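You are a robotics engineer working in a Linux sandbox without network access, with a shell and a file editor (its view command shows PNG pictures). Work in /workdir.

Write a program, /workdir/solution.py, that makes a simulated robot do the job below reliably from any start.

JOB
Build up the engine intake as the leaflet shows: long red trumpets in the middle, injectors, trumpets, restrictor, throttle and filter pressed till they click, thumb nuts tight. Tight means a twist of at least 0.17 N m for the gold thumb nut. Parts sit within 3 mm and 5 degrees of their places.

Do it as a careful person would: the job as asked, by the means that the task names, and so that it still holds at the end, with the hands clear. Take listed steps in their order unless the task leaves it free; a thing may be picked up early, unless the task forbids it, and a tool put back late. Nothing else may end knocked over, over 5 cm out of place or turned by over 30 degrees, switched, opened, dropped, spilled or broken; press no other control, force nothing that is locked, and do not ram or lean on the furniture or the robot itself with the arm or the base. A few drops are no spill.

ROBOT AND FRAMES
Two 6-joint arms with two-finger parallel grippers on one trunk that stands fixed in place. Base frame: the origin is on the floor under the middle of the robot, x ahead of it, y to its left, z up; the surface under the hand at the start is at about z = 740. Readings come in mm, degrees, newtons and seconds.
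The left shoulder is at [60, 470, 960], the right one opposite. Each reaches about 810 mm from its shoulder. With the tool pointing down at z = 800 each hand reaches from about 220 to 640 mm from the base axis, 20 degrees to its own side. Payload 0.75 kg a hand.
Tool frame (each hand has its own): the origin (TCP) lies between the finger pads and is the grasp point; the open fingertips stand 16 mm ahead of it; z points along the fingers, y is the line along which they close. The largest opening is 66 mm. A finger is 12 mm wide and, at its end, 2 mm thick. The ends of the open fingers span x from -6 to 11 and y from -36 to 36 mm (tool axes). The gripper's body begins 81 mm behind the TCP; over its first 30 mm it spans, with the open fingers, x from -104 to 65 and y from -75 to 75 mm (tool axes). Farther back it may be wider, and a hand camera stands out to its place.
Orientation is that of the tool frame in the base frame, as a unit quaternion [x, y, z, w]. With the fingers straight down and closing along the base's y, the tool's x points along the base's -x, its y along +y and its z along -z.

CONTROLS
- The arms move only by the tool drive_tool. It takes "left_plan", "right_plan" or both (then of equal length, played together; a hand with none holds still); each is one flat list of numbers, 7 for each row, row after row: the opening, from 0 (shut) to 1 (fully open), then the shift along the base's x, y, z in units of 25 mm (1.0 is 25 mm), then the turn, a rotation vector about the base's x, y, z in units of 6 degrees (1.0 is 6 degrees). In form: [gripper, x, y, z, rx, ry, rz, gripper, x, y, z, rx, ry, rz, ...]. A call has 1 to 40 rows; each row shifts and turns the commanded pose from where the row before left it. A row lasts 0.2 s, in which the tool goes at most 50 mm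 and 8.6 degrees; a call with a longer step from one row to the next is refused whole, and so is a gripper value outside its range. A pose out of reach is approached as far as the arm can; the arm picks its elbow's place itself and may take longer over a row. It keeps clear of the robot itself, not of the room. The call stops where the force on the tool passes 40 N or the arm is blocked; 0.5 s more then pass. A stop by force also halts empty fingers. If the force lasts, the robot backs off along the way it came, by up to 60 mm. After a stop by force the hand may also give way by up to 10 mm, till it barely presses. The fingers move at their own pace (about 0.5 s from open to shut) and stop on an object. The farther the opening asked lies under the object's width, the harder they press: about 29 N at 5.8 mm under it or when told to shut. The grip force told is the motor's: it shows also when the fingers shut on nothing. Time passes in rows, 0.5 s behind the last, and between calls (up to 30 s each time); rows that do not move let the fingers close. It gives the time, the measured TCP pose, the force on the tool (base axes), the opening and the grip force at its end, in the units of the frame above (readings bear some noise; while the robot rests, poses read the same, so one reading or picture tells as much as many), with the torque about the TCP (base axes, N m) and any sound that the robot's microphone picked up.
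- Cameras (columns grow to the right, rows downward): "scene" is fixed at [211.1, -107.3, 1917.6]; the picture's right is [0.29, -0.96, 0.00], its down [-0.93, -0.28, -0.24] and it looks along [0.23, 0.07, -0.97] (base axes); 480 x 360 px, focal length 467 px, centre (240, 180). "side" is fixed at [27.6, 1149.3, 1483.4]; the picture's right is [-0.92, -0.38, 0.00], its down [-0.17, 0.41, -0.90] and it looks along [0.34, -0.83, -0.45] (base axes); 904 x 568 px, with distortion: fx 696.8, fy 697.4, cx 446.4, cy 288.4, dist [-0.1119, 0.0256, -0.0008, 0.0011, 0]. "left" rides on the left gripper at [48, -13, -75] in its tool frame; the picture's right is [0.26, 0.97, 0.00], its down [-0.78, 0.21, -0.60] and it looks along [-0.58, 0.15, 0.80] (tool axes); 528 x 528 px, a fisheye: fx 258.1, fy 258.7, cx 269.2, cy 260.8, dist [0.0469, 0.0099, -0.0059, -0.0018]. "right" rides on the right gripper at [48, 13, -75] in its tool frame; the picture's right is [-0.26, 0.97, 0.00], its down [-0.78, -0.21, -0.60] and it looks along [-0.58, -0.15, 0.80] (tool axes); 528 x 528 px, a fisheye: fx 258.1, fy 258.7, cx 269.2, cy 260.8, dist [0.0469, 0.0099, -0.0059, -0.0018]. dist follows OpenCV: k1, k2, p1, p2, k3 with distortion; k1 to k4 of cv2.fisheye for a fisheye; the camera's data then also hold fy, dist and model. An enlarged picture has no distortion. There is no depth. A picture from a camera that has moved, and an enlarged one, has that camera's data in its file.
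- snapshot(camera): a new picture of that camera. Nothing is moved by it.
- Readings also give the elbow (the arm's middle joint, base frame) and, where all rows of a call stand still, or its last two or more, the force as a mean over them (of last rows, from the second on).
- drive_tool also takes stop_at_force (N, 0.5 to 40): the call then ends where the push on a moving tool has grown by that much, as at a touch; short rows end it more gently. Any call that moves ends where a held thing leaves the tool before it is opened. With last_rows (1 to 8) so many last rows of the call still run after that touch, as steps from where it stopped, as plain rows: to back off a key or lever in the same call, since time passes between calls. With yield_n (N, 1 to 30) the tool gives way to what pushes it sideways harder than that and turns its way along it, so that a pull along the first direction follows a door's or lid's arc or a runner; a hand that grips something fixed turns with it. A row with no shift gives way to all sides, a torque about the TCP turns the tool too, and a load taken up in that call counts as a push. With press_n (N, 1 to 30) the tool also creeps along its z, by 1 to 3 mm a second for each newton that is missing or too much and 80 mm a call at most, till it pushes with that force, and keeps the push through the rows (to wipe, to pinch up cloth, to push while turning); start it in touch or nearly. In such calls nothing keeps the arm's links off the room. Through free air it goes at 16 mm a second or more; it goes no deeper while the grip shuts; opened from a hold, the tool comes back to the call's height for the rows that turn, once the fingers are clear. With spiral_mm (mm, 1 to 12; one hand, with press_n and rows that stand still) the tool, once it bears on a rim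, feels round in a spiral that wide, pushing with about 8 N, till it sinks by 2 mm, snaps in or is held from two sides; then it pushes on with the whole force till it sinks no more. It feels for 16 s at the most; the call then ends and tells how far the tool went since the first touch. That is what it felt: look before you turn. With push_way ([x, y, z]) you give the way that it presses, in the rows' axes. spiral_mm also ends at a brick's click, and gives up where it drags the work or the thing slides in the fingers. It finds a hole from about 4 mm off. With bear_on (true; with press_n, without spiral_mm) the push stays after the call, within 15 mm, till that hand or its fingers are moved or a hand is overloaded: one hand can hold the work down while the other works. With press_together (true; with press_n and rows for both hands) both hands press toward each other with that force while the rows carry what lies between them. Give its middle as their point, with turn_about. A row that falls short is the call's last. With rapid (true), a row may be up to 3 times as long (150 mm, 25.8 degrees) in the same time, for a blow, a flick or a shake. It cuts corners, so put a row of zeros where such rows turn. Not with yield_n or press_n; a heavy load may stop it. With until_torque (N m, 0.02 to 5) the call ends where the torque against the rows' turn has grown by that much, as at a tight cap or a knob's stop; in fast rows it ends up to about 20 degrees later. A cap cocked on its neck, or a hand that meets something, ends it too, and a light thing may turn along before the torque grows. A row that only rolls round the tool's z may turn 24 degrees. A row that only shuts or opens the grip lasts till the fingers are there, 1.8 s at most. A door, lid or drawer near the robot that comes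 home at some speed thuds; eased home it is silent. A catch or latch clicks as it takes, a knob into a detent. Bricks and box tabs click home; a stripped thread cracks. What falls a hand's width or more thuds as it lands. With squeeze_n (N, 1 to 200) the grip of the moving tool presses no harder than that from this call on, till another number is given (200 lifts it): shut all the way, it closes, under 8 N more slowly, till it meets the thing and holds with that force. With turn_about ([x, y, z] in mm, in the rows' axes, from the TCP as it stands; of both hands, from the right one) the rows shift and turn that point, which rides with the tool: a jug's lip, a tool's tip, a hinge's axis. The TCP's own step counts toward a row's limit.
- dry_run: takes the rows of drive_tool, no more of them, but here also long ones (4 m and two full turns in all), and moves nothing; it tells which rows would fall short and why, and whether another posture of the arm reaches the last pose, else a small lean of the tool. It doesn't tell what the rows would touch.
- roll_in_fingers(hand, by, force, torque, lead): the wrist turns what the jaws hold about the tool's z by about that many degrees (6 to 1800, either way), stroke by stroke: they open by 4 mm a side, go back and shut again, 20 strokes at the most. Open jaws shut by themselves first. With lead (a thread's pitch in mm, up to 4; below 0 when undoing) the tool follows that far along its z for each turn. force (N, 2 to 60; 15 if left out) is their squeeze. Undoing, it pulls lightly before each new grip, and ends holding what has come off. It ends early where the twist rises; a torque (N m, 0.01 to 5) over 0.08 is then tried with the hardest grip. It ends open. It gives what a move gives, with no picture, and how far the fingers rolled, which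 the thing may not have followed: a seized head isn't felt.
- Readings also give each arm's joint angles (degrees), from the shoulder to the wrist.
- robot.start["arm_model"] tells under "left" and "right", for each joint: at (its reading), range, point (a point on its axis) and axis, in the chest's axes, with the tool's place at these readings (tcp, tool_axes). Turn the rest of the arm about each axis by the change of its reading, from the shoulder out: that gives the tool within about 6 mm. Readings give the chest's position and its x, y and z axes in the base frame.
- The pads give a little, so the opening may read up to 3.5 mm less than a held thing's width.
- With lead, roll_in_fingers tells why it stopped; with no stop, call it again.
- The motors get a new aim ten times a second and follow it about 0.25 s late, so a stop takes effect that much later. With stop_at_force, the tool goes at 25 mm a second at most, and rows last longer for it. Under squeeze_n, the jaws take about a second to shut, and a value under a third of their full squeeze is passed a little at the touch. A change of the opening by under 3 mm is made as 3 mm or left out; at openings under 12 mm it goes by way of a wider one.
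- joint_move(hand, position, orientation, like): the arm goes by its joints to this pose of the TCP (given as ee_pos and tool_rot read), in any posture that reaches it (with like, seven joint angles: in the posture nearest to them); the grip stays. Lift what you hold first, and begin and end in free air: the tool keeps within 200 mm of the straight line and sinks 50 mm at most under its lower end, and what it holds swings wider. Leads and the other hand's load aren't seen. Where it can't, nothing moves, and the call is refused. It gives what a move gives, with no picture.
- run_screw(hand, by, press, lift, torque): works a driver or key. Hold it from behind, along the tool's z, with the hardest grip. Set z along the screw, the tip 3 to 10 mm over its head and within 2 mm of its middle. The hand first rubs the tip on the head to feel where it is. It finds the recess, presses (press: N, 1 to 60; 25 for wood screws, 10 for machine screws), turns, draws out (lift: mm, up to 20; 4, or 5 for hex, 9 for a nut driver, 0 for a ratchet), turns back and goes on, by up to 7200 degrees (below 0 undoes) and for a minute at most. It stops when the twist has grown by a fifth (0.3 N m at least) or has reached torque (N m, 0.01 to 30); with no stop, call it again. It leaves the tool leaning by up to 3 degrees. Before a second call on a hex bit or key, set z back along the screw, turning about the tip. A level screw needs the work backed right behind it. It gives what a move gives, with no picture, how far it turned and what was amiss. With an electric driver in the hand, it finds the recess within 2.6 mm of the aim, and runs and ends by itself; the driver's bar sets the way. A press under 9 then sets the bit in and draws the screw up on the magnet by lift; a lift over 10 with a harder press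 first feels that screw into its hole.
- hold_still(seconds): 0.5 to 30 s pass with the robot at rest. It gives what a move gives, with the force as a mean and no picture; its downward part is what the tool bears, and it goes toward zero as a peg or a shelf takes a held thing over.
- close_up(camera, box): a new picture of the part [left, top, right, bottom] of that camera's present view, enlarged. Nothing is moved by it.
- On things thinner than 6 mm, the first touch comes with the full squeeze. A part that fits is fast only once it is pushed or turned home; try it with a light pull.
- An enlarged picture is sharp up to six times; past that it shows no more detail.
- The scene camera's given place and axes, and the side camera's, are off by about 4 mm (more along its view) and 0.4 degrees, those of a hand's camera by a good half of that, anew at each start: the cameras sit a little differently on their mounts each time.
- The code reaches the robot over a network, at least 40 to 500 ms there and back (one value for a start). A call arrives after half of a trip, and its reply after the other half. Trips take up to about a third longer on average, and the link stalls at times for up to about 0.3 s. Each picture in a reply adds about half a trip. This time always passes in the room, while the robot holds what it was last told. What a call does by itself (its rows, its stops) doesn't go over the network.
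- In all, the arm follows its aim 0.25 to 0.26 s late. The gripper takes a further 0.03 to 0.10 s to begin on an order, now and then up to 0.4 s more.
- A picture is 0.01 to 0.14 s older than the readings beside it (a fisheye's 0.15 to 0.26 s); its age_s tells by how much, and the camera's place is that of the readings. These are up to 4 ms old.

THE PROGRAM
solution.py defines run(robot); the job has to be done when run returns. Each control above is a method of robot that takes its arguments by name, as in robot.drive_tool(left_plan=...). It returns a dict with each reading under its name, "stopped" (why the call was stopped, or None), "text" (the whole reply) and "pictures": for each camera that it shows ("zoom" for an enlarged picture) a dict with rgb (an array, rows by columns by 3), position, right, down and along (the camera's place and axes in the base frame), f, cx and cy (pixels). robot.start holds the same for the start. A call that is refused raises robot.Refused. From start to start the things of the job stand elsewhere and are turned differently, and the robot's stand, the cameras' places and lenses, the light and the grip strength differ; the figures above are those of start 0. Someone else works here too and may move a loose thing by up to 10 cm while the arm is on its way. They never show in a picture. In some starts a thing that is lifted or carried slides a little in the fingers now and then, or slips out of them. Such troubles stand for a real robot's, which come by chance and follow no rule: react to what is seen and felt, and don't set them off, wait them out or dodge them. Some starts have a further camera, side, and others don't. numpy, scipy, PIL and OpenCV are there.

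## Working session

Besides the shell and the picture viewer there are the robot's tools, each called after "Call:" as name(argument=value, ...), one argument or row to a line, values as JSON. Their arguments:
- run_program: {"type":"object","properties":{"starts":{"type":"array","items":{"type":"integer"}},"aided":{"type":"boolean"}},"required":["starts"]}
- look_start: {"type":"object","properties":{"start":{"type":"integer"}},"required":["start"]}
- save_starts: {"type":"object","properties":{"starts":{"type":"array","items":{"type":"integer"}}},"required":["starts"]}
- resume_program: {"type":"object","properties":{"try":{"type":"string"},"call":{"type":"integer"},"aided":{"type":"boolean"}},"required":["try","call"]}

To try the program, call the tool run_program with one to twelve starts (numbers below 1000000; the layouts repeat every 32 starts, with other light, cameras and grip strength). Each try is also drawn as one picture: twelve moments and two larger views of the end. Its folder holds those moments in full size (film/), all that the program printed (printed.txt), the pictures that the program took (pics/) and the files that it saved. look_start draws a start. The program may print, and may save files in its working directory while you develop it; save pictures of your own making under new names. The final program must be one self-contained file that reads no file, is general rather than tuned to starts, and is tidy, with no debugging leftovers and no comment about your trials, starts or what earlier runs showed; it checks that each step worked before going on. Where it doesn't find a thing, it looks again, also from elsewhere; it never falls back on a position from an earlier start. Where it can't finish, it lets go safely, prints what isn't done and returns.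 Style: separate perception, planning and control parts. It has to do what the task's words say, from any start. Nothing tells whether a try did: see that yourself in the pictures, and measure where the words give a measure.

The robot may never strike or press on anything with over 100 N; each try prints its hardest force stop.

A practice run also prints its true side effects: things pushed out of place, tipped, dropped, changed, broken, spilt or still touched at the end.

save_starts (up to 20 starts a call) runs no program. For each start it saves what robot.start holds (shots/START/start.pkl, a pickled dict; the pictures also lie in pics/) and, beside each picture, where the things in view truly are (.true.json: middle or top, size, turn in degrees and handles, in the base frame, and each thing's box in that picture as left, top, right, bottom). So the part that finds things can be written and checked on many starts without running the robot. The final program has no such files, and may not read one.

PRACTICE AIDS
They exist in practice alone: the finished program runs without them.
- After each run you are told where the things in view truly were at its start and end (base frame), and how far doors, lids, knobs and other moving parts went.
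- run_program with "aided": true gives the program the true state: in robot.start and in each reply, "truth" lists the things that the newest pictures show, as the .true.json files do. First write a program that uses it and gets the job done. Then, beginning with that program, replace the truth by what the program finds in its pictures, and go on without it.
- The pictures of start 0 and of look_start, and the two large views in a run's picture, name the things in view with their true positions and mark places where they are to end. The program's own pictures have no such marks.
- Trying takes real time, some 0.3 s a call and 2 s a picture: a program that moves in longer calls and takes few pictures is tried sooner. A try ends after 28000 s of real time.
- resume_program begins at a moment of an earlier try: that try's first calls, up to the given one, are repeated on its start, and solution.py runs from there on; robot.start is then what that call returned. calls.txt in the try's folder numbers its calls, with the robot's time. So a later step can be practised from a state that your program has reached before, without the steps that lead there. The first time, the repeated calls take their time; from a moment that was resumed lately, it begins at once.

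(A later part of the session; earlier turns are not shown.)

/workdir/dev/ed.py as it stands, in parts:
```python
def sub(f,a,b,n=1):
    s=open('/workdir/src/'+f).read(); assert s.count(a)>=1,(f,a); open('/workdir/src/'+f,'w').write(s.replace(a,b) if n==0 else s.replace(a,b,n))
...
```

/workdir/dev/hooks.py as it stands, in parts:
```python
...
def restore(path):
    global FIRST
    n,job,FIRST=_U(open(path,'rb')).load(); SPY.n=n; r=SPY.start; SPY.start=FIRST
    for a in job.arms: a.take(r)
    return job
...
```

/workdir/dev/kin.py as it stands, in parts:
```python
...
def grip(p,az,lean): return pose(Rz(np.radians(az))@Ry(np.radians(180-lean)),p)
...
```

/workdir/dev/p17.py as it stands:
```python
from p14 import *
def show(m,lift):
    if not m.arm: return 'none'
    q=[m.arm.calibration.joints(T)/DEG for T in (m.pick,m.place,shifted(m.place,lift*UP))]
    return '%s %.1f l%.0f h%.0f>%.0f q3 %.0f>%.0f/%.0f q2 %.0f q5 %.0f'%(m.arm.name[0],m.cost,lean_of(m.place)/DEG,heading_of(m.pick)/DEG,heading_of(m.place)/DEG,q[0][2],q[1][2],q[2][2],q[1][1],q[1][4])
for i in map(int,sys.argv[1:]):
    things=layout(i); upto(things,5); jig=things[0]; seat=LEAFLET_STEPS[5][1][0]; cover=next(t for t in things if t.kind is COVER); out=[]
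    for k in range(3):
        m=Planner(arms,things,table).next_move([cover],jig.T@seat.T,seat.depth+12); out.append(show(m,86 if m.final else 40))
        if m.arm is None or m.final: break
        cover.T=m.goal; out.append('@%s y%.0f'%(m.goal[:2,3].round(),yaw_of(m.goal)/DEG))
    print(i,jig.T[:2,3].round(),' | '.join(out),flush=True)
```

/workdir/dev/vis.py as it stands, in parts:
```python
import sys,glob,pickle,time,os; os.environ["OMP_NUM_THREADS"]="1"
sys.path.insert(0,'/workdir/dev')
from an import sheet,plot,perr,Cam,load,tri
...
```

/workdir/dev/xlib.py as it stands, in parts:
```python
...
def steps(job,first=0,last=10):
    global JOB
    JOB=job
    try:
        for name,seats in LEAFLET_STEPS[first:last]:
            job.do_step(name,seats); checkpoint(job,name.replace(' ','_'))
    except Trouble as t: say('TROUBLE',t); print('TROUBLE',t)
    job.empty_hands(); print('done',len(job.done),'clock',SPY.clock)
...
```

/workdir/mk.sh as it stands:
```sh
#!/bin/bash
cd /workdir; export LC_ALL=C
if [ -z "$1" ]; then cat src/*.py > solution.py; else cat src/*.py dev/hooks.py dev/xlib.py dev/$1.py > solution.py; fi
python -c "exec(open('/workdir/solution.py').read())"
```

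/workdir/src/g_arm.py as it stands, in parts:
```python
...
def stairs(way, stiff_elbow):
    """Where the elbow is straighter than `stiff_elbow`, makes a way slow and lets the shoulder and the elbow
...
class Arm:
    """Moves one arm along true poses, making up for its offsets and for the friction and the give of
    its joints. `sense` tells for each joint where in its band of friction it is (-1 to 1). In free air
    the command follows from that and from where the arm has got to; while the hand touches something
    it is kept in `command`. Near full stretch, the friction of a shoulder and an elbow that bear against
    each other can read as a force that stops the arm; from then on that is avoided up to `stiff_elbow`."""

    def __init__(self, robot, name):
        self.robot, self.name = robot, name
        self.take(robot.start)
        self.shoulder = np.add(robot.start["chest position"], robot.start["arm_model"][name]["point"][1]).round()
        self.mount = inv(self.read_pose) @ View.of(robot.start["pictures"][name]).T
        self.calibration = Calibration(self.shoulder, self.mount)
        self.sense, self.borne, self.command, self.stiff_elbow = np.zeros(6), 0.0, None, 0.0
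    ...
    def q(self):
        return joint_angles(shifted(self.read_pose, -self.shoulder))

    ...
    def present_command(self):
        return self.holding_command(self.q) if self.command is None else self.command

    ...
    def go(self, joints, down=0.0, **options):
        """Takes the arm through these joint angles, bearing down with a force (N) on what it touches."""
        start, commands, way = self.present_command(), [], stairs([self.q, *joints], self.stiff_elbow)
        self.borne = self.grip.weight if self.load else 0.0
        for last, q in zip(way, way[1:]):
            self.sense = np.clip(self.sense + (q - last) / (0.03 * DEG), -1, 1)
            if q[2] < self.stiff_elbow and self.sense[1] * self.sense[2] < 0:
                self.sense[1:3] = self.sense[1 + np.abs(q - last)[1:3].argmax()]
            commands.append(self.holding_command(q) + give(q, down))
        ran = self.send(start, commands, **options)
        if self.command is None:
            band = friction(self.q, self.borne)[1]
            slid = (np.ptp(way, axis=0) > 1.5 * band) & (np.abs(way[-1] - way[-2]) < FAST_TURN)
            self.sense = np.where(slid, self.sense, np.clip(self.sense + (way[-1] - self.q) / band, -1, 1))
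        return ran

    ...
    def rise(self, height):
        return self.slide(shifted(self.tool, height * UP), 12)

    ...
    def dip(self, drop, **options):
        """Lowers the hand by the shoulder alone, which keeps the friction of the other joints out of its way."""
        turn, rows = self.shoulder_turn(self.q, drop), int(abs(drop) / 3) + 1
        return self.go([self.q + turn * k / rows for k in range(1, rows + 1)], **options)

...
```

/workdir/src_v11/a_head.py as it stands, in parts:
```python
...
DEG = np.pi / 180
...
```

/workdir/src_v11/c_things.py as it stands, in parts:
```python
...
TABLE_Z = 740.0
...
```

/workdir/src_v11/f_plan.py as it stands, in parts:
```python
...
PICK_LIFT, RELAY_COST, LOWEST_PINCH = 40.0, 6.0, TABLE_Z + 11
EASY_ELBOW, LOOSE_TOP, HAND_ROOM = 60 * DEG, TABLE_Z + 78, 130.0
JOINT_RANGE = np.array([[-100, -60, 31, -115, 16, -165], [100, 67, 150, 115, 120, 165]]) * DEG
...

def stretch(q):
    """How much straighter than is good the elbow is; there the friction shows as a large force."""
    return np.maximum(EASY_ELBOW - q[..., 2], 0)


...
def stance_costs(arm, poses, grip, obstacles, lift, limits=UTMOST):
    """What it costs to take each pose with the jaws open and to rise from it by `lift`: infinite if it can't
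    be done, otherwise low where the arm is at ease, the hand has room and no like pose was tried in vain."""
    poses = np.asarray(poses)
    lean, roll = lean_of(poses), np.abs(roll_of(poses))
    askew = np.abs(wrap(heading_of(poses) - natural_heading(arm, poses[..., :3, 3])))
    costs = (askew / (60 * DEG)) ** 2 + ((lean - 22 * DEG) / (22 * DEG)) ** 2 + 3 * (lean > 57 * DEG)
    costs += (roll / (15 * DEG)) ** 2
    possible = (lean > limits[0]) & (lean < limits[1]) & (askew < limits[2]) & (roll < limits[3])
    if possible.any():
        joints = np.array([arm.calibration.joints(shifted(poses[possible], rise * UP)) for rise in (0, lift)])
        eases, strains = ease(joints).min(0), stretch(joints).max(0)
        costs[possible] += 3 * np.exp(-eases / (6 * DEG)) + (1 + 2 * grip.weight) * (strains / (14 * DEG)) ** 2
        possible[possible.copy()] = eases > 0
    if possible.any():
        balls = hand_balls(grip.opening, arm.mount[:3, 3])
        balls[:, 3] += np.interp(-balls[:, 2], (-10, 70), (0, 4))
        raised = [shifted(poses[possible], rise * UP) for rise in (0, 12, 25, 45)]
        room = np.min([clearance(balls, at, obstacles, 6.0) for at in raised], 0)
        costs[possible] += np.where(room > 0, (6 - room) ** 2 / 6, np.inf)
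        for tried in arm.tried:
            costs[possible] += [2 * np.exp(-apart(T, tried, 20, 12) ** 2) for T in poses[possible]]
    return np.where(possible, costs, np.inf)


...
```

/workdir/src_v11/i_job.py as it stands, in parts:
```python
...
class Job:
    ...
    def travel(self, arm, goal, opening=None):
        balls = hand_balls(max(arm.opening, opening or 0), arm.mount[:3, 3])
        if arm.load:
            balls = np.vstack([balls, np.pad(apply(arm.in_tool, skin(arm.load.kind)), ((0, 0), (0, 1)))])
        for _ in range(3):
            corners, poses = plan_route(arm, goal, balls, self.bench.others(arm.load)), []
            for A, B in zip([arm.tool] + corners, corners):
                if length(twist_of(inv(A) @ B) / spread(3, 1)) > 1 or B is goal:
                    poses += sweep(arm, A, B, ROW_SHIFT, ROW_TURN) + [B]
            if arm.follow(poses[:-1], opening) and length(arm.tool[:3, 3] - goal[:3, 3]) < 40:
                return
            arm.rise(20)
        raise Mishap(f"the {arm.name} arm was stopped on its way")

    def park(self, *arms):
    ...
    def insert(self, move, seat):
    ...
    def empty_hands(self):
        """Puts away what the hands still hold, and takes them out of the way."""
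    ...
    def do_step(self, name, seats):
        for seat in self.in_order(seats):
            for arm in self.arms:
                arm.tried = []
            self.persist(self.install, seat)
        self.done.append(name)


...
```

```bash
cd /workdir && cat > tmp/e.py <<'EOF'
import sys; sys.path.insert(0,'/workdir/dev')
from ed import *
sub('f_plan.py','''def stretch(q):
    """How much straighter than is good the elbow is; there the friction shows as a large force."""
    return np.maximum(EASY_ELBOW - q[..., 2], 0)
''','''def stretch(q, weight=0.0):
    """How much straighter than is good the elbow is; there the friction shows as a large force, the more so
    with a heavy load (N)."""
    return np.maximum(np.interp(weight, (1.5, 3.5), EASY_ELBOW) - q[..., 2], 0)
''')
sub('f_plan.py','EASY_ELBOW, LOOSE_TOP, HAND_ROOM = 60 * DEG, TABLE_Z + 78, 130.0','EASY_ELBOW, LOOSE_TOP, HAND_ROOM = (60 * DEG, 63 * DEG), TABLE_Z + 78, 130.0')
sub('f_plan.py','stretch(joints).max(0)','stretch(joints, grip.weight).max(0)')
EOF
python tmp/e.py && cd dev && python p17.py $(seq 0 15) $(seq 17 31) 2>&1 | cut -c1-250 > ../tmp/new17.txt; cd ..; sed -i 's/(60 \* DEG, 63 \* DEG)/(60 * DEG, 60 * DEG)/' src/f_plan.py; cd dev;  python p17.py $(seq 0 15) $(seq 17 31) 2>&1 | cut -c1-250 > ../tmp/old17.txt; cd ..; sed -i 's/(60 \* DEG, 60 \* DEG)/(60 * DEG, 63 * DEG)/' src/f_plan.py; paste -d'\n' tmp/old17.txt tmp/new17.txt
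```

```text
0 [561. -35.] l 7.0 l55 h31>-60 q3 95>61/56 q2 51 q5 21
0 [561. -35.] l 8.2 l55 h31>-60 q3 95>61/56 q2 51 q5 21
1 [503.  18.] l 1.6 l35 h27>-60 q3 126>71/63 q2 40 q5 36
1 [503.  18.] l 1.6 l35 h27>-60 q3 126>71/63 q2 40 q5 36
2 [539.  16.] l 2.2 l40 h32>-30 q3 104>67/59 q2 43 q5 32
2 [539.  16.] l 2.6 l40 h22>-40 q3 108>68/61 q2 43 q5 29
3 [507.  23.] l 1.7 l35 h39>-70 q3 118>68/59 q2 42 q5 42
3 [507.  23.] l 1.9 l35 h49>-60 q3 113>71/63 q2 40 q5 37
4 [557. -38.] l 7.4 l55 h36>-60 q3 87>62/56 q2 50 q5 21
4 [557. -38.] l 8.5 l55 h36>-60 q3 87>62/56 q2 50 q5 21
5 [549.  12.] l 2.8 l40 h26>-40 q3 124>64/56 q2 45 q5 31
5 [549.  12.] l 3.5 l45 h36>-30 q3 121>69/62 q2 44 q5 26
6 [566.  10.] l 5.0 l45 h-90>-30 q3 110>63/56 q2 47 q5 28
6 [566.  10.] l 5.6 l50 h60>-60 q3 113>67/61 q2 46 q5 26
7 [560.  57.] l 1.9 l35 h50>-40 q3 99>67/58 q2 42 q5 36
7 [560.  57.] l 2.3 l40 h30>-60 q3 111>69/61 q2 42 q5 35
8 [510.  15.] l 1.5 l35 h33>-50 q3 124>70/62 q2 41 q5 35
8 [510.  15.] l 1.6 l35 h33>-50 q3 124>70/62 q2 41 q5 35
9 [551. -41.] l 7.3 l55 h38>-60 q3 104>63/58 q2 50 q5 20
9 [551. -41.] l 8.1 l55 h38>-60 q3 104>63/58 q2 50 q5 20
10 [545. -40.] l 6.5 l50 h32>-60 q3 108>60/53 q2 50 q5 25
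10 [545. -40.] l 7.4 l55 h32>-60 q3 109>65/60 q2 49 q5 19
11 [496.  13.] l 1.2 l30 h26>-50 q3 98>66/57 q2 42 q5 42
11 [496.  13.] l 1.4 l35 h26>-50 q3 101>73/65 q2 39 q5 33
12 [601.  15.] l 6.9 l55 h39>-60 q3 92>61/55 q2 51 q5 27
12 [601.  15.] l 8.3 l55 h39>-60 q3 92>61/55 q2 51 q5 27
13 [552.  63.] l 1.9 l35 h50>-60 q3 109>67/59 q2 42 q5 40
13 [552.  63.] l 2.1 l35 h60>-50 q3 104>70/62 q2 41 q5 36
14 [561.  64.] l 1.3 l35 h31>-40 q3 92>68/60 q2 42 q5 35
14 [561.  64.] l 1.7 l35 h31>-40 q3 92>68/60 q2 42 q5 35
15 [566. -26.] l 6.5 l55 h19>-60 q3 96>62/57 q2 50 q5 22
15 [566. -26.] l 7.5 l55 h19>-60 q3 96>62/57 q2 50 q5 22
17 [554.  17.] l 3.1 l40 h35>-50 q3 102>64/56 q2 45 q5 32
17 [554.  17.] l 3.4 l45 h25>-60 q3 109>67/60 q2 45 q5 29
18 [563. 158.] l 0.5 l25 h36>-31 q3 105>75/66 q2 36 q5 44
18 [563. 158.] l 0.5 l25 h36>-31 q3 105>75/66 q2 36 q5 44
19 [507.  14.] l 1.7 l35 h41>-60 q3 111>69/61 q2 41 q5 37
19 [507.  14.] l 1.8 l35 h41>-60 q3 111>69/61 q2 41 q5 37
20 [559.  17.] l 3.8 l45 h52>-60 q3 113>66/58 q2 45 q5 30
20 [559.  17.] l 4.4 l45 h52>-60 q3 113>66/58 q2 45 q5 30
21 [555. -34.] l 6.9 l50 h31>-50 q3 124>61/54 q2 49 q5 20
21 [555. -34.] l 7.6 l55 h21>-60 q3 131>64/58 q2 49 q5 20
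22 [511.  12.] l 2.0 l35 h47>-60 q3 115>67/58 q2 42 q5 38
22 [511.  12.] l 2.4 l40 h37>-70 q3 121>69/62 q2 42 q5 38
23 [599.   8.] l 7.2 l50 h33>-40 q3 114>60/53 q2 50 q5 20
23 [599.   8.] l 8.7 l55 h43>-30 q3 108>64/58 q2 49 q5 17
24 [563.  22.] l 3.2 l45 h19>-60 q3 129>65/58 q2 46 q5 31
24 [563.  22.] l 3.7 l45 h29>-50 q3 124>68/62 q2 44 q5 24
25 [604.   7.] l 8.2 l55 h23>-50 q3 94>62/56 q2 50 q5 17
25 [604.   7.] l 9.3 l55 h23>-50 q3 94>62/56 q2 50 q5 17
26 [614.  11.] l 8.8 l55 h28>-50 q3 87>59/54 q2 52 q5 18
26 [614.  11.] l 10.4 l55 h28>-50 q3 87>59/54 q2 52 q5 18
27 [503.   6.] l 2.1 l35 h45>-60 q3 122>68/59 q2 42 q5 38
27 [503.   6.] l 2.5 l35 h45>-60 q3 122>68/59 q2 42 q5 38
28 [500.  21.] l 1.2 l30 h33>-50 q3 126>68/58 q2 41 q5 42
28 [500.  21.] l 1.6 l35 h33>-50 q3 128>74/66 q2 38 q5 33
29 [507.  25.] l 1.7 l35 h40>-70 q3 122>68/60 q2 41 q5 42
29 [507.  25.] l 1.9 l35 h50>-60 q3 118>72/64 q2 40 q5 36
30 [565.  12.] l 4.2 l45 h51>-49 q3 122>66/58 q2 45 q5 25
30 [565.  12.] l 4.8 l45 h51>-49 q3 122>66/58 q2 45 q5 25
31 [548.  61.] l 1.5 l35 h29>-50 q3 115>70/62 q2 40 q5 36
31 [548.  61.] l 1.5 l35 h29>-50 q3 115>70/62 q2 40 q5 36
```

```bash
cd /workdir && cat > tmp/e.py <<'EOF'
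import sys; sys.path.insert(0,'/workdir/dev')
from ed import *
sub('i_job.py','''                return
            arm.rise(20)
''','''                return
            arm.dip(-20)
''')
EOF
python tmp/e.py && cat dev/fin.py && python dev/fin.py 050
```

```text
import sys,glob,cv2,numpy as np,json,os
rows=[]
for d in sorted(glob.glob('/workdir/runs/%s_start*'%sys.argv[1])):
    P=sorted(glob.glob(d+'/pics/*.png'),key=lambda f:int(os.path.basename(f).split('_')[0]))
    hand=[f for f in P if 'zoom' not in f][-1]
    ims=[cv2.resize(cv2.imread(f),(300,300),interpolation=cv2.INTER_AREA) for f in (hand,P[-1])]
    ims=[(255*(i/255.)**.75).astype(np.uint8) for i in ims]
    cv2.putText(ims[0],d.split('start')[-1],(3,20),0,.7,(0,255,255),2); rows.append(np.hstack(ims))
    print(d.split('/')[-1],open(d+'/printed.txt').read().strip()[:200])
if len(rows)%2: rows.append(rows[0]*0)
cv2.imwrite('/workdir/tmp/a.png',np.vstack([np.hstack(rows[i:i+2]) for i in range(0,len(rows),2)]))
050_start192 Stopped, as the left arm was stopped on its way. Not done: plenum cover, nuts on the cover, restrictor, throttle, air filter
050_start193 
050_start194 
050_start195 
050_start196 
050_start197 
050_start198 
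050_start199 
```

View /workdir/tmp/a.png

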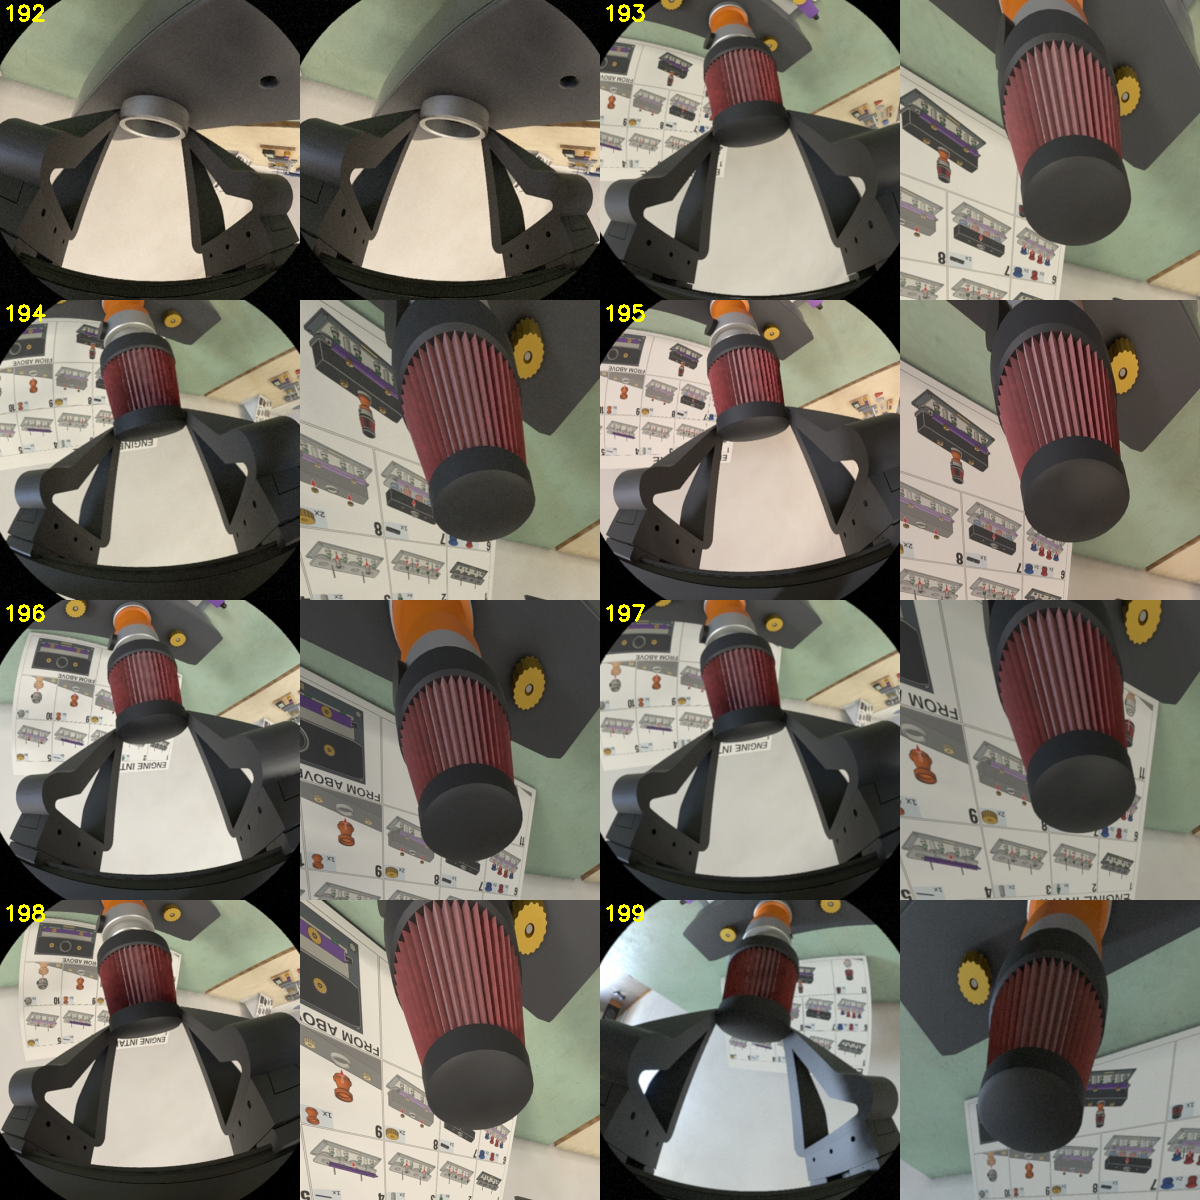

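```bash
cd /workdir && cat dev/xlib.py | head -40; cat > dev/x34.py <<'EOF'
def main(robot):
    job=restore('/workdir/runs/051_start192/cp_trumpets.pkl')
    for a in job.arms: a.stiff_elbow=0.0
    steps(job,5,6)
    for a in job.arms: a.stiff_elbow=70*DEG
    steps(job,6,10)
    job.empty_hands()
EOF
./mk.sh x34
```

```text
JOB=None; SEAT=None
def state(arm,tag=''):
    T=arm.tool; say(tag,arm.name[0],'pinch',apply(inv(JOB.bench.jig.T),apply(T,PINCH)).round(1),'h %.0f l %.0f'%(heading_of(T)/DEG,lean_of(T)/DEG),'F',arm.force.round(),'Mz',arm.moment[2],'open',arm.opening)
def rel(T,seat):
    D=inv(JOB.bench.jig.T@seat.T)@T; return np.r_[D[:3,3],D[0,2]/DEG,D[1,2]/DEG,wrap(yaw_of(D),seat.kind.period or 7)/DEG*bool(seat.kind.period)].round(1)
def where(arm,seat,tag):
    say(tag,'off',rel(arm.tool@arm.in_tool,seat),'F',arm.force.round(),'open',arm.opening)
def truth(name,near=None):
    r=SPY.log[-1][3].get('truth')
    if r is None: return ''
    r=r['things'] if isinstance(r,dict) else r
    L=[t for t in r if name in t['name']]
    if near is not None and L: L=[min(L,key=lambda t:length(np.array(t['centre'])-near))]
    return ['T %s z%s yaw %s tilt %s'%(t['centre'][:2],t.get('foot_top_z'),t.get('yaw'),t.get('tilt')) for t in L]
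TRUE_NAME={'fuel rail':'fuel rail','thumb nut':'nut','short trumpet':'short','long trumpet':'long','toppled fuel rail':'fuel rail','plenum cover':'cover','air filter':'filter'}
def true_of(thing,T=None): return truth(TRUE_NAME.get(thing.kind.name,thing.kind.name),apply(thing.T if T is None else T,(0,0,thing.kind.height/2)))
def after(cls,name,hook,before=None):
    f=getattr(cls,name)
    def g(s,*a,**k):
        if before: before(s,*a,**k)
        r=f(s,*a,**k)
        if hook: hook(r,s,*a,**k)
        return r
    setattr(cls,name,g)
def _seat(s,seat):
    global SEAT,JOB
    SEAT=seat; JOB=s; say('=====',seat.kind.name,seat.T[:3,3])
def _mis(self,*a):
    Exception.__init__(self,*a); say('MISHAP',*a); print(SPY.n,'MISHAP',*a)
Mishap.__init__=_mis
after(Job,'install',None,_seat)
after(Planner,'next_move',lambda m,s,*a: say('PLAN','%.1f'%m.cost,*((m.arm.name,'lean %.0f pick %.0f place %.0f l%.0f r%.0f h%.0f %s'%(lean_of(m.pick)/DEG,heading_of(m.pick)/DEG,heading_of(m.place)/DEG,lean_of(m.place)/DEG,roll_of(m.pick)/DEG,m.grip.height,'final' if m.final else 'relay'),m.thing.T[:2,3].round(),m.goal[:3,3].round()) if m.arm else ())))
after(Job,'hover',lambda g,s,m,seat:(say('goal',rel(g,seat)) if seat.host else 0))
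after(Arm,'dip',None,lambda arm,*a,**k: where(arm,SEAT,'hover') if arm.load and arm.load.seat else state(arm,'hover'))
after(Job,'aim',lambda r,s,arm,*a: where(arm,SEAT,'AIM %s'%r) if arm.load.seat else say('AIM',r))
after(Arm,'settle',lambda r,arm,*a,**k: None if r else say('UNSETTLED',(arm.q/DEG).round()))
after(Job,'stroke',lambda r,s,*a: (say('stroke',r,' '.join(SEG)),SEG.clear()))
SEG=[]
after(Job,'lower',lambda r,s,arm,goal,*a:where(arm,SEAT,'low %s'%r) if arm.load.seat else say('down',arm.offset(goal).round(1)))
after(Arm,'push',lambda r,arm,force,*a,**k: (where(arm,SEAT,'push %d'%force) if arm.load else state(arm,'PUSH %d'%force)) if force else None)
```

Call:
resume_program(
  try="051_start192",
  call=955,
  aided=true,
)

```text
start 192: the program ran to its end; ended at 6162 s after 1091 calls; force stops 2, the hardest at 40 N; side effects: none; picture: runs/058_start192/film.png
truly, at the start (base frame, mm): rail pillar middle [574.0, 230.0, 763.0], turned -113.0 degrees; rail pillar middle [697.0, 183.0, 763.0], turned -118.0 degrees; fuel rail middle [296.0, -78.0, 749.0], turned -83.0 degrees; plenum cover middle [596.0, 344.0, 778.0], turned 1.0 degrees; fuel injector middle [383.0, 102.0, 773.0], turned -83.0 degrees; fuel injector middle [390.0, 48.0, 773.0], turned -83.0 degrees; fuel injector middle [396.0, -7.0, 773.0], turned -83.0 degrees; fuel injector middle [403.0, -61.0, 773.0], turned -83.0 degrees; gold thumb nut middle [328.0, 114.0, 746.0], turned -94.0 degrees; gold thumb nut middle [306.0, 165.0, 746.0], turned -103.0 degrees; short intake trumpet middle [344.0, -258.0, 758.0], turned -93.0 degrees; long intake trumpet middle [317.0, -342.0, 765.0], turned -124.0 degrees; long intake trumpet middle [492.0, -240.0, 765.0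], turned -101.0 degrees; short intake trumpet middle [420.0, -395.0, 758.0], turned -108.0 degrees; gold thumb nut middle [524.0, 135.0, 746.0], turned -76.0 degrees; gold thumb nut middle [624.0, 174.0, 746.0], turned -63.0 degrees
truly, at the end (base frame, mm): rail pillar middle [477.0, -105.0, 777.0], turned 164.0 degrees; rail pillar middle [477.0, 35.0, 777.0], turned 178.0 degrees; fuel rail middle [477.0, -34.0, 809.0], turned -90.0 degrees; plenum cover middle [555.0, -35.0, 834.0], turned -89.0 degrees; fuel injector middle [473.0, 70.0, 782.0], turned -90.0 degrees; fuel injector middle [473.0, 0.0, 782.0], turned -89.0 degrees; fuel injector middle [473.0, -140.0, 782.0], turned -89.0 degrees; fuel injector middle [473.0, -70.0, 782.0], turned -90.0 degrees; gold thumb nut middle [477.0, -105.0, 824.0], turned -114.0 degrees; gold thumb nut middle [555.0, -105.0, 864.0], turned 178.0 degrees; short intake trumpet middle [555.0, -140.0, 806.0], turned -64.0 degrees; long intake trumpet middle [555.0, -70.0, 813.0], turned -28.0 degrees; long intake trumpet middle [555.0, 0.0, 813.0], turned -124.0 degrees; short intake trumpet middle [555.0, 70.0, 806.0], turned -117.0 degrees; gold thumb nut middle [477.0, 35.0, 824.0], turned -99.0 degrees; gold thumb nut middle [555.0, 35.0, 864.0], turned -88.0 degrees
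done 6 clock 1668.0
done 10 clock 6161.5
real 3315s
```

```bash
cd /workdir; cut -c1-200 runs/058_start192/log.txt | grep -v "  fit " | head -50; echo ...; grep -n "=====\|CHECKPOINT\|UNSETTLED\|MISHAP\| ! " runs/058_start192/log.txt | cut -c1-160 | awk '{k=$4} {print}' | tail -70
```

```text
 955    0.0 ===== plenum cover [ 0.   0.  55.9]
 955    0.0 PLAN 7.7 left lean 55 pick 32 place -60 l55 r-0 h74 final [597. 340.] [558. -39. 796.]
 964 1625.1 load [-0.4 -1.   0.8] tilt 0.2 open 45.5 T [599.0, 341.0] z[785.0, 862.0] yaw 1.0 tilt 0
 966 1630.7 load [-0.6 -1.1  1.6] tilt 0.6 open 45.5 T [556.0, -36.0] z[885.0, 963.0] yaw -90.0 tilt 0
 975 1641.8 UNSETTLED [-42.  43.  61. -32.  26.  43.]
 975 1641.8 hover off [ 0.7  0.5 78.4 -0.6  0.2  0.2] F [-10.   8.  -2.] open 45.5
 976 1643.4 AIM True off [-0.2  1.4 68.5  0.1 -0.3  0.4] F [-9.  7. -2.] open 45.5
 980 1652.5 low True off [ 0.3 -0.6 -0.4  0.1 -0.3  1. ] F [ 7. -5.  3.] open 45.5
 981 1654.3 push 5 off [ 0.  -0.3 -0.6  0.2 -0.3  0.9] F [-3.  3.  8.] open 45.5
 982 1654.3 load [-0.6 -1.   1.4] tilt 0.0 open 45.5 T [555.0, -35.0] z[796.0, 872.0] yaw -89.0 tilt 0
 986 1659.5 SEEN plenum cover 0.75 [ 0.6 -0.   0.3  0.1 -0.1  0.4] y0.8 T [555.0, -35.0] z[796.0, 872.0] yaw -89.0 tilt 0
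 987 1661.2 CHECKPOINT plenum_cover
 988 1668.0 ===== thumb nut [  0. -70. 118.]
 988 1668.0 PLAN 3.5 right lean 35 pick 70 place 10 l35 r-0 h12 final [308. 160.] [ 559. -109.  858.]
1004 1739.0 UNSETTLED [69. 60. 56. -0. 26. -1.]
1007 1743.8 load [2.1 0.3 2.4] tilt 0.7 open 21.7 T [307.0, 168.0] z[790.0, 803.0] yaw -102.0 tilt 1
1013 1780.8 load [2.  0.3 2.7] tilt 0.4 open 21.7 T [555.0, -105.0] z[887.0, 900.0] yaw -162.0 tilt 0
1016 1784.5 hover off [ 0.2  0.5 17.5 -0.6 -0.2 -0. ] F [2. 4. 3.] open 21.7
1017 1786.5 AIM True off [-1.5 -0.   6.9  0.3  0.1 -0. ] F [-5. -4.  2.] open 20.6
1018 1787.9 low True off [-1.3  0.1  6.7  0.2 -0.4 -0. ] F [-3. -1.  8.] open 20.6
1019 1789.7 push 5 off [-1.5  0.2  6.6  0.4 -0.6 -0. ] F [-4. -5.  5.] open 20.6
1020 1789.7 load [0.8 0.2 3.3] tilt 0.1 open 20.6 T [555.0, -105.0] z[864.0, 877.0] yaw -153.0 tilt 0
1024 1794.8 SEEN thumb nut 0.87 [-0.8  0.9  7.8 -0.   0.  -0. ] y-9.4 T [555.0, -105.0] z[864.0, 877.0] yaw -153.0 tilt 0
1024 1794.8 STROKES right [ 35.    91.04 -18.96]
1031 1842.5 SEEN thumb nut 0.81 [-0.5 -0.1  6.8 -0.1  0.1 -0. ] y-9.5 T [555.0, -105.0] z[864.0, 877.0] yaw -153.0 tilt 0
1046 1911.4 stroke False [0.13 0.8 z-0.5 o20.3] [0.01 0.6 z-0.7 o20.3] [0.17 0.6 z-0.9 o20.3] [0.03 0.9 z0.2 o20.3]
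1047 1911.4 SEEN thumb nut 0.80 [-0.7  0.1  6.9 -0.   0.1 -0. ] y-4.3 T [555.0, -105.0] z[864.0, 877.0] yaw 93.0 tilt 0
1061 1978.4 stroke False [0.15 0.4 z-0.6 o21.7] [0.02 0.0 z-0.8 o21.7] [0.17 0.1 z-1.0 o21.7] [0.11 3.6 z4.1 o20.3]
1062 1978.4 SEEN thumb nut 0.77 [-0.8 -0.1  6.5 -0.   0.  -0. ] y-0.5 T [555.0, -105.0] z[863.0, 876.0] yaw -3.0 tilt 0
1079 2050.4 stroke False [-0.19 2.7 z-0.1 o20.3] [0.00 2.7 z-0.2 o20.3] [0.12 2.9 z-0.4 o20.3] [0.02 2.1 z0.7 o20.3]
1080 2050.4 SEEN thumb nut 0.77 [-0.6 -0.   6.  -0.   0.1  0. ] y5.8 T [555.0, -105.0] z[863.0, 876.0] yaw -137.0 tilt 0
1094 2115.6 stroke False [-0.15 3.3 z-0.1 o20.3] [0.01 3.2 z-0.2 o20.3] [0.02 3.2 z-0.5 o20.3] [0.21 1.6 z1.2 o20.3]
1095 2115.6 SEEN thumb nut 0.81 [-0.7  0.1  5.7 -0.1  0.1 -0. ] y-1.6 T [555.0, -105.0] z[863.0, 876.0] yaw 95.0 tilt 0
1109 2182.2 stroke False [-0.07 2.7 z-0.4 o20.3] [-0.01 2.9 z-0.6 o20.3] [0.12 2.5 z-0.6 o20.3] [-0.04 1.2 z1.2 o20.3]
1110 2182.2 SEEN thumb nut 0.78 [-0.7 -0.1  5.5 -0.1  0.1  0. ] y1.7 T [555.0, -105.0] z[862.0, 875.0] yaw -1.0 tilt 0
1124 2247.7 stroke False [0.15 4.3 z0.7 o20.3] [0.02 4.1 z0.6 o20.3] [-0.04 4.0 z0.3 o20.3] [-0.19 0.9 z6.0 o20.3]
1125 2247.7 SEEN thumb nut 0.78 [-0.7 -0.2  5.1 -0.   0.   0. ] y1.1 T [555.0, -105.0] z[862.0, 875.0] yaw -142.0 tilt 0
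1140 2311.9 stroke False [0.14 2.8 z-0.5 o20.3] [0.02 2.8 z-0.5 o20.3] [0.14 2.7 z-0.9 o20.3] [0.14 2.0 z-0.0 o20.3]
1141 2311.9 SEEN thumb nut 0.81 [-0.6 -0.   4.7 -0.   0.1 -0. ] y-3.8 T [555.0, -105.0] z[862.0, 875.0] yaw 93.0 tilt 0
1154 2376.8 stroke False [0.12 4.8 z1.1 o20.3] [-0.06 4.4 z1.1 o20.3] [-0.17 4.4 z0.9 o20.3] [0.18 0.7 z7.2 o20.3]
1155 2376.8 SEEN thumb nut 0.80 [-0.6  0.1  4.6 -0.1  0.1 -0. ] y-13.0 T [555.0, -105.0] z[861.0, 874.0] yaw 4.0 tilt 0
1170 2445.1 stroke False [-0.12 0.5 z-1.1 o21.3] [0.01 1.0 z-1.4 o20.6] [0.10 0.6 z-1.6 o20.3] [0.19 2.2 z0.7 o20.3]
1171 2445.1 SEEN thumb nut 0.81 [-0.4 -0.2  4.1 -0.   0.1 -0. ] y-4.4 T [555.0, -105.0] z[861.0, 874.0] yaw -87.0 tilt 0
1185 2510.8 stroke False [-0.06 0.3 z0.4 o21.7] [-0.09 0.3 z0.0 o21.7] [-0.08 0.4 z-0.3 o21.7] [-0.16 3.5 z4.0 o20.3]
1186 2510.8 SEEN thumb nut 0.79 [-0.9 -0.2  3.   0.1  0.2  0. ] y2.0 T [555.0, -105.0] z[861.0, 874.0] yaw 179.0 tilt 0
1200 2573.2 stroke False [0.08 2.9 z-0.0 o20.3] [-0.07 2.9 z0.2 o20.3] [0.15 2.6 z-0.3 o20.3] [0.07 2.2 z6.0 o20.3]
1201 2573.2 SEEN thumb nut 0.80 [-0.7  0.1  3.7 -0.   0.1  0. ] y2.1 T [555.0, -105.0] z[861.0, 874.0] yaw 39.0 tilt 0
1214 2634.2 stroke False [-0.05 1.2 z-0.6 o20.3] [-0.03 0.9 z-0.7 o20.3] [0.01 1.2 z-1.1 o20.3] [0.11 2.6 z5.7 o20.3]
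1215 2634.2 SEEN thumb nut 0.81 [-0.8 -0.1  2.9  0.   0.1 -0. ] y-3.3 T [555.0, -105.0] z[860.0, 873.0] yaw -86.0 tilt 0
1228 2695.0 stroke False [-0.25 0.5 z-0.1 o21.7] [0.03 0.7 z-0.3 o21.7] [0.13 0.1 z-0.7 o21.3] [0.00 3.9 z2.4 o20.3]
...
1: 955    0.0 ===== plenum cover [ 0.   0.  55.9]
9: 975 1641.8 UNSETTLED [-42.  43.  61. -32.  26.  43.]
18: 987 1661.2 CHECKPOINT plenum_cover
19: 988 1668.0 ===== thumb nut [  0. -70. 118.]
22:1004 1739.0 UNSETTLED [69. 60. 56. -0. 26. -1.]
96:1327 3100.0   !  {} row 35 (right hand): the held thing left the tool; CMD=MEAS []
106:1356 3220.5 ===== thumb nut [  0.  70. 118.]
114:1384 3336.1 UNSETTLED [-42.  46.  55.   1.  47.   0.]
133:1445 3588.8 UNSETTLED [-53.  52.  53.  47.  55. -74.]
197:1796 5258.3 UNSETTLED [-53.  52.  53.  48.  54. -75.]
210:1870 5611.8   !  {} row 10 (left hand): the held thing left the tool; CMD=MEAS []
214:1884 5676.3   !  {} row 23 (left hand): the force on the tool passed its limit at 40 N (the readings are from after the stop); CMD=MEAS []
221:1906 5766.9   !  {} row 38 (left hand): the force on the tool passed its limit at 40 N (the readings are from after the stop); CMD=MEAS []
225:1913 5788.6 CHECKPOINT nuts_on_the_cover
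226:1913 5788.6 ===== restrictor [  0.   0. 123.]
245:1943 5876.4   !  {}  ['heard: snap']
249:1948 5885.3 CHECKPOINT restrictor
250:1948 5885.3 ===== throttle [  0.   0. 173.]
288:1997 6020.7   !  {}  ['heard: snap']
292:2002 6030.1 CHECKPOINT throttle
293:2002 6030.1 ===== air filter [  0.    0.  202.8]
317:2038 6132.9   !  {}  ['heard: snap']
321:2043 6142.3 CHECKPOINT air_filter
```

```bash
cd /workdir && sed -n '84,105p;185,225p' runs/058_start192/log.txt | grep -v "  fit " | cut -c1-170
```

```text
1273 2882.0 stroke False [-0.01 1.6 z-0.0 o20.3] [-0.05 1.5 z0.2 o20.3] [0.02 1.8 z-0.1 o20.3] [0.25 0.7 z1.1 o20.3]
1274 2882.0 SEEN thumb nut 0.82 [-0.3 -0.1  2.1 -0.1  0.   0. ] y5.2 T [555.0, -105.0] z[859.0, 872.0] yaw -178.0 tilt 0
1290 2947.6 stroke False [0.15 4.5 z-0.3 o20.3] [-0.03 3.8 z-0.3 o20.3] [0.10 4.0 z-0.7 o20.3] [0.03 1.5 z2.3 o20.3]
1291 2947.6 SEEN thumb nut 0.82 [-0.5 -0.1  1.8 -0.1  0.1  0. ] y8.5 T [555.0, -105.0] z[859.0, 872.0] yaw 46.0 tilt 0
1305 3010.0 stroke True [0.12 0.3 z-0.9 o21.7] [-0.06 0.4 z-0.9 o21.7] [0.09 0.2 z-1.2 o21.7] [-0.10 5.6 z4.4 o19.9]
1306 3010.0 SEEN thumb nut 0.82 [-0.7 -0.2  1.3 -0.   0.1  0. ] y1.3 T [555.0, -105.0] z[858.0, 871.0] yaw -42.0 tilt 0
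1319 3071.5 stroke False [-0.06 0.7 z-0.4 o21.7] [-0.04 0.8 z-0.4 o21.7] [0.17 1.0 z-0.7 o21.7] [-0.13 2.9 z0.4 o20.3]
1320 3071.5 SEEN thumb nut 0.81 [-0.6 -0.1  0.9 -0.1  0.1  0. ] y2.7 T [555.0, -105.0] z[858.0, 871.0] yaw -140.0 tilt 0
1327 3100.0   !  {} row 35 (right hand): the held thing left the tool; CMD=MEAS []
1332 3123.7 stroke True [0.34 1.0 z0.2 o20.6] [-0.04 1.4 z0.2 o21.3] [0.37 1.1 z-0.2 o21.3] [-0.18 10.6 z10.9 o0.0 STOP]
1333 3123.7 SEEN thumb nut 0.82 [-0.7 -0.3  1.  -0.2  0.   0. ] y1.7 T [555.0, -105.0] z[858.0, 871.0] yaw 178.0 tilt 0
1346 3186.1 stroke True [0.22 2.0 z0.1 o20.3] [0.00 0.3 z-0.2 o21.7] [0.26 0.6 z-0.4 o21.3] [-0.07 4.4 z3.5 o20.6]
1347 3186.1 SEEN thumb nut 0.81 [-0.7 -0.   1.1 -0.   0.   0. ] y0.7 T [555.0, -105.0] z[858.0, 871.0] yaw 178.0 tilt 0
1354 3216.2 stroke True [0.04 4.4 z0.6 o20.3]
1355 3216.2 SEEN thumb nut 0.82 [-0.7 -0.   1.1 -0.   0.1  0. ] y1.0 T [555.0, -105.0] z[858.0, 871.0] yaw 178.0 tilt 0
1734 4977.3 stroke False [0.12 5.0 z-0.1 o20.3] [0.03 3.1 z0.1 o20.3] [0.08 3.6 z6.6 o20.3]
1735 4977.3 SEEN thumb nut 0.68 [ 0.   0.3  2.6 -0.  -0.  -0. ] y-51.6 T [555.0, 35.0] z[860.0, 873.0] yaw -155.0 tilt 0
1753 5073.8 stroke False [0.09 4.3 z-0.5 o20.3] [0.04 2.9 z-0.5 o20.3] [-0.14 3.0 z5.8 o20.3]
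1754 5073.8 SEEN thumb nut 0.69 [ 0.   0.3  1.9  0.1 -0.1 -0. ] y-60.9 T [555.0, 35.0] z[859.0, 872.0] yaw 116.0 tilt 0
1770 5157.9 stroke False [0.07 1.8 z-1.0 o20.3] [0.08 1.1 z-1.5 o20.3] [-0.15 3.4 z5.4 o20.3]
1771 5157.9 SEEN thumb nut 0.66 [-0.   0.3  1.8  0.  -0.1 -0. ] y-52.8 T [555.0, 35.0] z[859.0, 872.0] yaw 25.0 tilt 0
1788 5247.5 stroke False [0.04 4.7 z-0.9 o20.3] [0.11 2.9 z-0.8 o20.3] [-0.28 3.4 z5.4 o20.3]
1789 5247.5 SEEN thumb nut 0.64 [ 0.3 -0.1  2.   0.1 -0.  -0. ] y-61.7 T [555.0, 35.0] z[859.0, 872.0] yaw -65.0 tilt 0
1796 5258.3 UNSETTLED [-53.  52.  53.  48.  54. -75.]
1812 5350.3 stroke False [-0.07 4.3 z-1.5 o20.3] [0.06 2.4 z-1.7 o20.3] [0.07 3.2 z4.7 o20.3]
1813 5350.3 SEEN thumb nut 0.65 [ 0.1 -0.1  1.6  0.   0.2 -0. ] y-70.3 T [555.0, 35.0] z[859.0, 872.0] yaw -154.0 tilt 0
1832 5447.0 stroke False [-0.23 3.4 z-0.4 o20.3] [0.00 2.2 z-0.6 o20.3] [-0.25 4.5 z5.6 o20.3]
1833 5447.0 SEEN thumb nut 0.63 [ 0.1  0.1  1.1  0.  -0.1 -0. ] y-61.0 T [555.0, 35.0] z[858.0, 871.0] yaw 116.0 tilt 0
1845 5498.4 stroke True [0.15 4.8 z-0.9 o20.3]
1846 5498.4 SEEN thumb nut 0.65 [ 0.1  0.7  0.8  0.  -0.  -0. ] y-51.7 T [555.0, 35.0] z[858.0, 871.0] yaw 86.0 tilt 0
1860 5571.8 stroke False [0.18 2.1 z-0.4 o20.3] [0.09 1.6 z-0.5 o20.3] [0.05 4.5 z5.7 o20.3]
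1861 5571.8 SEEN thumb nut 0.64 [ 0.1 -0.   0.5 -0.   0.1 -0. ] y-55.3 T [555.0, 35.0] z[858.0, 871.0] yaw -19.0 tilt 0
1870 5611.8   !  {} row 10 (left hand): the held thing left the tool; CMD=MEAS []
1876 5647.0 stroke False [0.02 2.8 z-0.5 o20.3] [0.24 1.8 z-0.9 o20.3] [0.18 3.3 z10.7 o0.0 STOP]
1877 5647.0 SEEN thumb nut 0.76 [ 0.1  0.1  0.7 -0.  -0.  -0. ] y-61.4 T [555.0, 35.0] z[858.0, 871.0] yaw -84.0 tilt 0
1884 5676.3   !  {} row 23 (left hand): the force on the tool passed its limit at 40 N (the readings are from after the stop); CMD=MEAS []
1889 5697.3 stroke True [-0.03 5.2 z-0.6 o20.6 STOP]
1890 5697.3 SEEN thumb nut 0.67 [ 0.3 -0.1  1.  -0.1  0.3 -0. ] y-63.4 T [555.0, 35.0] z[858.0, 871.0] yaw -87.0 tilt 0
1901 5746.8 stroke True [0.28 7.9 z-0.1 o20.3]
1902 5746.8 SEEN thumb nut 0.66 [ 0.1  0.1  0.6  0.  -0.  -0. ] y-64.2 T [555.0, 35.0] z[858.0, 871.0] yaw -87.0 tilt 0
1906 5766.9   !  {} row 38 (left hand): the force on the tool passed its limit at 40 N (the readings are from after the stop); CMD=MEAS []
1910 5783.6 stroke True [0.23 10.6 z0.8 o19.6 STOP]
1911 5783.6 SEEN thumb nut 0.68 [ 0.1  0.2  1.   0.  -0.1 -0. ] y-65.4 T [555.0, 35.0] z[858.0, 871.0] yaw -88.0 tilt 0
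1913 5788.6 CHECKPOINT nuts_on_the_cover
```

```bash
cd /workdir && cat > tmp/e.py <<'EOF'
import sys; sys.path.insert(0,'/workdir/dev')
from ed import *
sub('g_arm.py','''        start, commands, way = self.present_command(), [], stairs([self.q, *joints], self.stiff_elbow)
        self.borne = self.grip.weight if self.load else 0.0
''','''        start, commands = self.present_command(), []
        self.borne, stiff_elbow = (self.grip.weight, self.stiff_elbow) if self.load else (0.0, 0.0)
        way = stairs([self.q, *joints], stiff_elbow)
''')
sub('g_arm.py','''            if q[2] < self.stiff_elbow and self.sense''','''            if q[2] < stiff_elbow and self.sense''')
sub('g_arm.py','''    it is kept in `command`. Near full stretch, the friction of a shoulder and an elbow that bear against
    each other can read as a force that stops the arm; from then on that is avoided up to `stiff_elbow`."""''','''    it is kept in `command`. With a load near full stretch, the friction of a shoulder and an elbow that bear
    against each other can read as a force that stops the arm; after such a stop that is avoided up to
    `stiff_elbow`."""''')
sub('i_job.py','''                arm.tried = []
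''','''                arm.tried, arm.stiff_elbow = [], 0.0
''')
EOF
python tmp/e.py && ./mk.sh && awk 'length>120' solution.py | wc -l && diff -r src_v11 src; grep -n "stiff_elbow" src/*.py; rm -rf src_v12; cp -r src src_v12; md5sum solution.py
```

```text
0
diff -r src_v11/f_plan.py src/f_plan.py
8c8
< EASY_ELBOW, LOOSE_TOP, HAND_ROOM = 60 * DEG, TABLE_Z + 78, 130.0
---
> EASY_ELBOW, LOOSE_TOP, HAND_ROOM = (60 * DEG, 63 * DEG), TABLE_Z + 78, 130.0
94,96c94,97
< def stretch(q):
<     """How much straighter than is good the elbow is; there the friction shows as a large force."""
<     return np.maximum(EASY_ELBOW - q[..., 2], 0)
---
> def stretch(q, weight=0.0):
>     """How much straighter than is good the elbow is; there the friction shows as a large force, the more so
>     with a heavy load (N)."""
>     return np.maximum(np.interp(weight, (1.5, 3.5), EASY_ELBOW) - q[..., 2], 0)
143c144
<         eases, strains = ease(joints).min(0), stretch(joints).max(0)
---
>         eases, strains = ease(joints).min(0), stretch(joints, grip.weight).max(0)
diff -r src_v11/g_arm.py src/g_arm.py
71a72,87
> def stairs(way, stiff_elbow):
>     """Where the elbow is straighter than `stiff_elbow`, makes a way slow and lets the shoulder and the elbow
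>     take turns: first what lifts the hand, then what lowers it."""
>     steps = way[:1]
>     for a, b in zip(way, way[1:]):
>         count = int(abs(b - a)[1] / (2 * DEG)) + 1
>         lowering = np.maximum(b - a, 0) * (0, 1, 1, 0, 0, 0) / count
>         if min(a[2], b[2]) > stiff_elbow:
>             steps.append(b)
>         else:
>             for corner in (q - left for q in np.linspace(a, b, count + 1)[1:] for left in (lowering, 0)):
>                 rows = int(np.abs(corner - steps[-1]).max() / (0.6 * DEG)) + 1
>                 steps += list(np.linspace(steps[-1], corner, rows + 1)[1:])
>     return steps
> 
> 
76c92,94
<     it is kept in `command`."""
---
>     it is kept in `command`. With a load near full stretch, the friction of a shoulder and an elbow that bear
>     against each other can read as a force that stops the arm; after such a stop that is avoided up to
>     `stiff_elbow`."""
84c102
<         self.sense, self.borne, self.command = np.zeros(6), 0.0, None
---
>         self.sense, self.borne, self.command, self.stiff_elbow = np.zeros(6), 0.0, None, 0.0
111a130,131
>             if "force" in self.stopped:
>                 self.stiff_elbow = np.clip(self.q[2] + 8 * DEG, self.stiff_elbow, 72 * DEG)
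113c133,134
<                 self.command = self.q if "now the measured one" in self.stopped else None
---
>                 relaxed = self.q + friction(self.q, self.borne)[0] / 2
>                 self.command = relaxed if "now the measured one" in self.stopped else None
146,148c167,170
<         start, commands, way = self.present_command(), [], [self.q, *joints]
<         self.borne = self.grip.weight if self.load else 0.0
<         for last, q in zip(way, joints):
---
>         start, commands = self.present_command(), []
>         self.borne, stiff_elbow = (self.grip.weight, self.stiff_elbow) if self.load else (0.0, 0.0)
>         way = stairs([self.q, *joints], stiff_elbow)
>         for last, q in zip(way, way[1:]):
149a172,173
>             if q[2] < stiff_elbow and self.sense[1] * self.sense[2] < 0:
>                 self.sense[1:3] = self.sense[1 + np.abs(q - last)[1:3].argmax()]
diff -r src_v11/i_job.py src/i_job.py
45c45
<             arm.rise(20)
---
>             arm.dip(-20)
399c399
<                 arm.tried = []
---
>                 arm.tried, arm.stiff_elbow = [], 0.0
src/g_arm.py:72:def stairs(way, stiff_elbow):
src/g_arm.py:73:    """Where the elbow is straighter than `stiff_elbow`, makes a way slow and lets the shoulder and the elbow
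src/g_arm.py:79:        if min(a[2], b[2]) > stiff_elbow:
src/g_arm.py:94:    `stiff_elbow`."""
src/g_arm.py:102:        self.sense, self.borne, self.command, self.stiff_elbow = np.zeros(6), 0.0, None, 0.0
src/g_arm.py:131:                self.stiff_elbow = np.clip(self.q[2] + 8 * DEG, self.stiff_elbow, 72 * DEG)
src/g_arm.py:168:        self.borne, stiff_elbow = (self.grip.weight, self.stiff_elbow) if self.load else (0.0, 0.0)
src/g_arm.py:169:        way = stairs([self.q, *joints], stiff_elbow)
src/g_arm.py:172:            if q[2] < stiff_elbow and self.sense[1] * self.sense[2] < 0:
src/i_job.py:399:                arm.tried, arm.stiff_elbow = [], 0.0
c6b9019899be85ed92fb2f02eb6b9c10  solution.py
```

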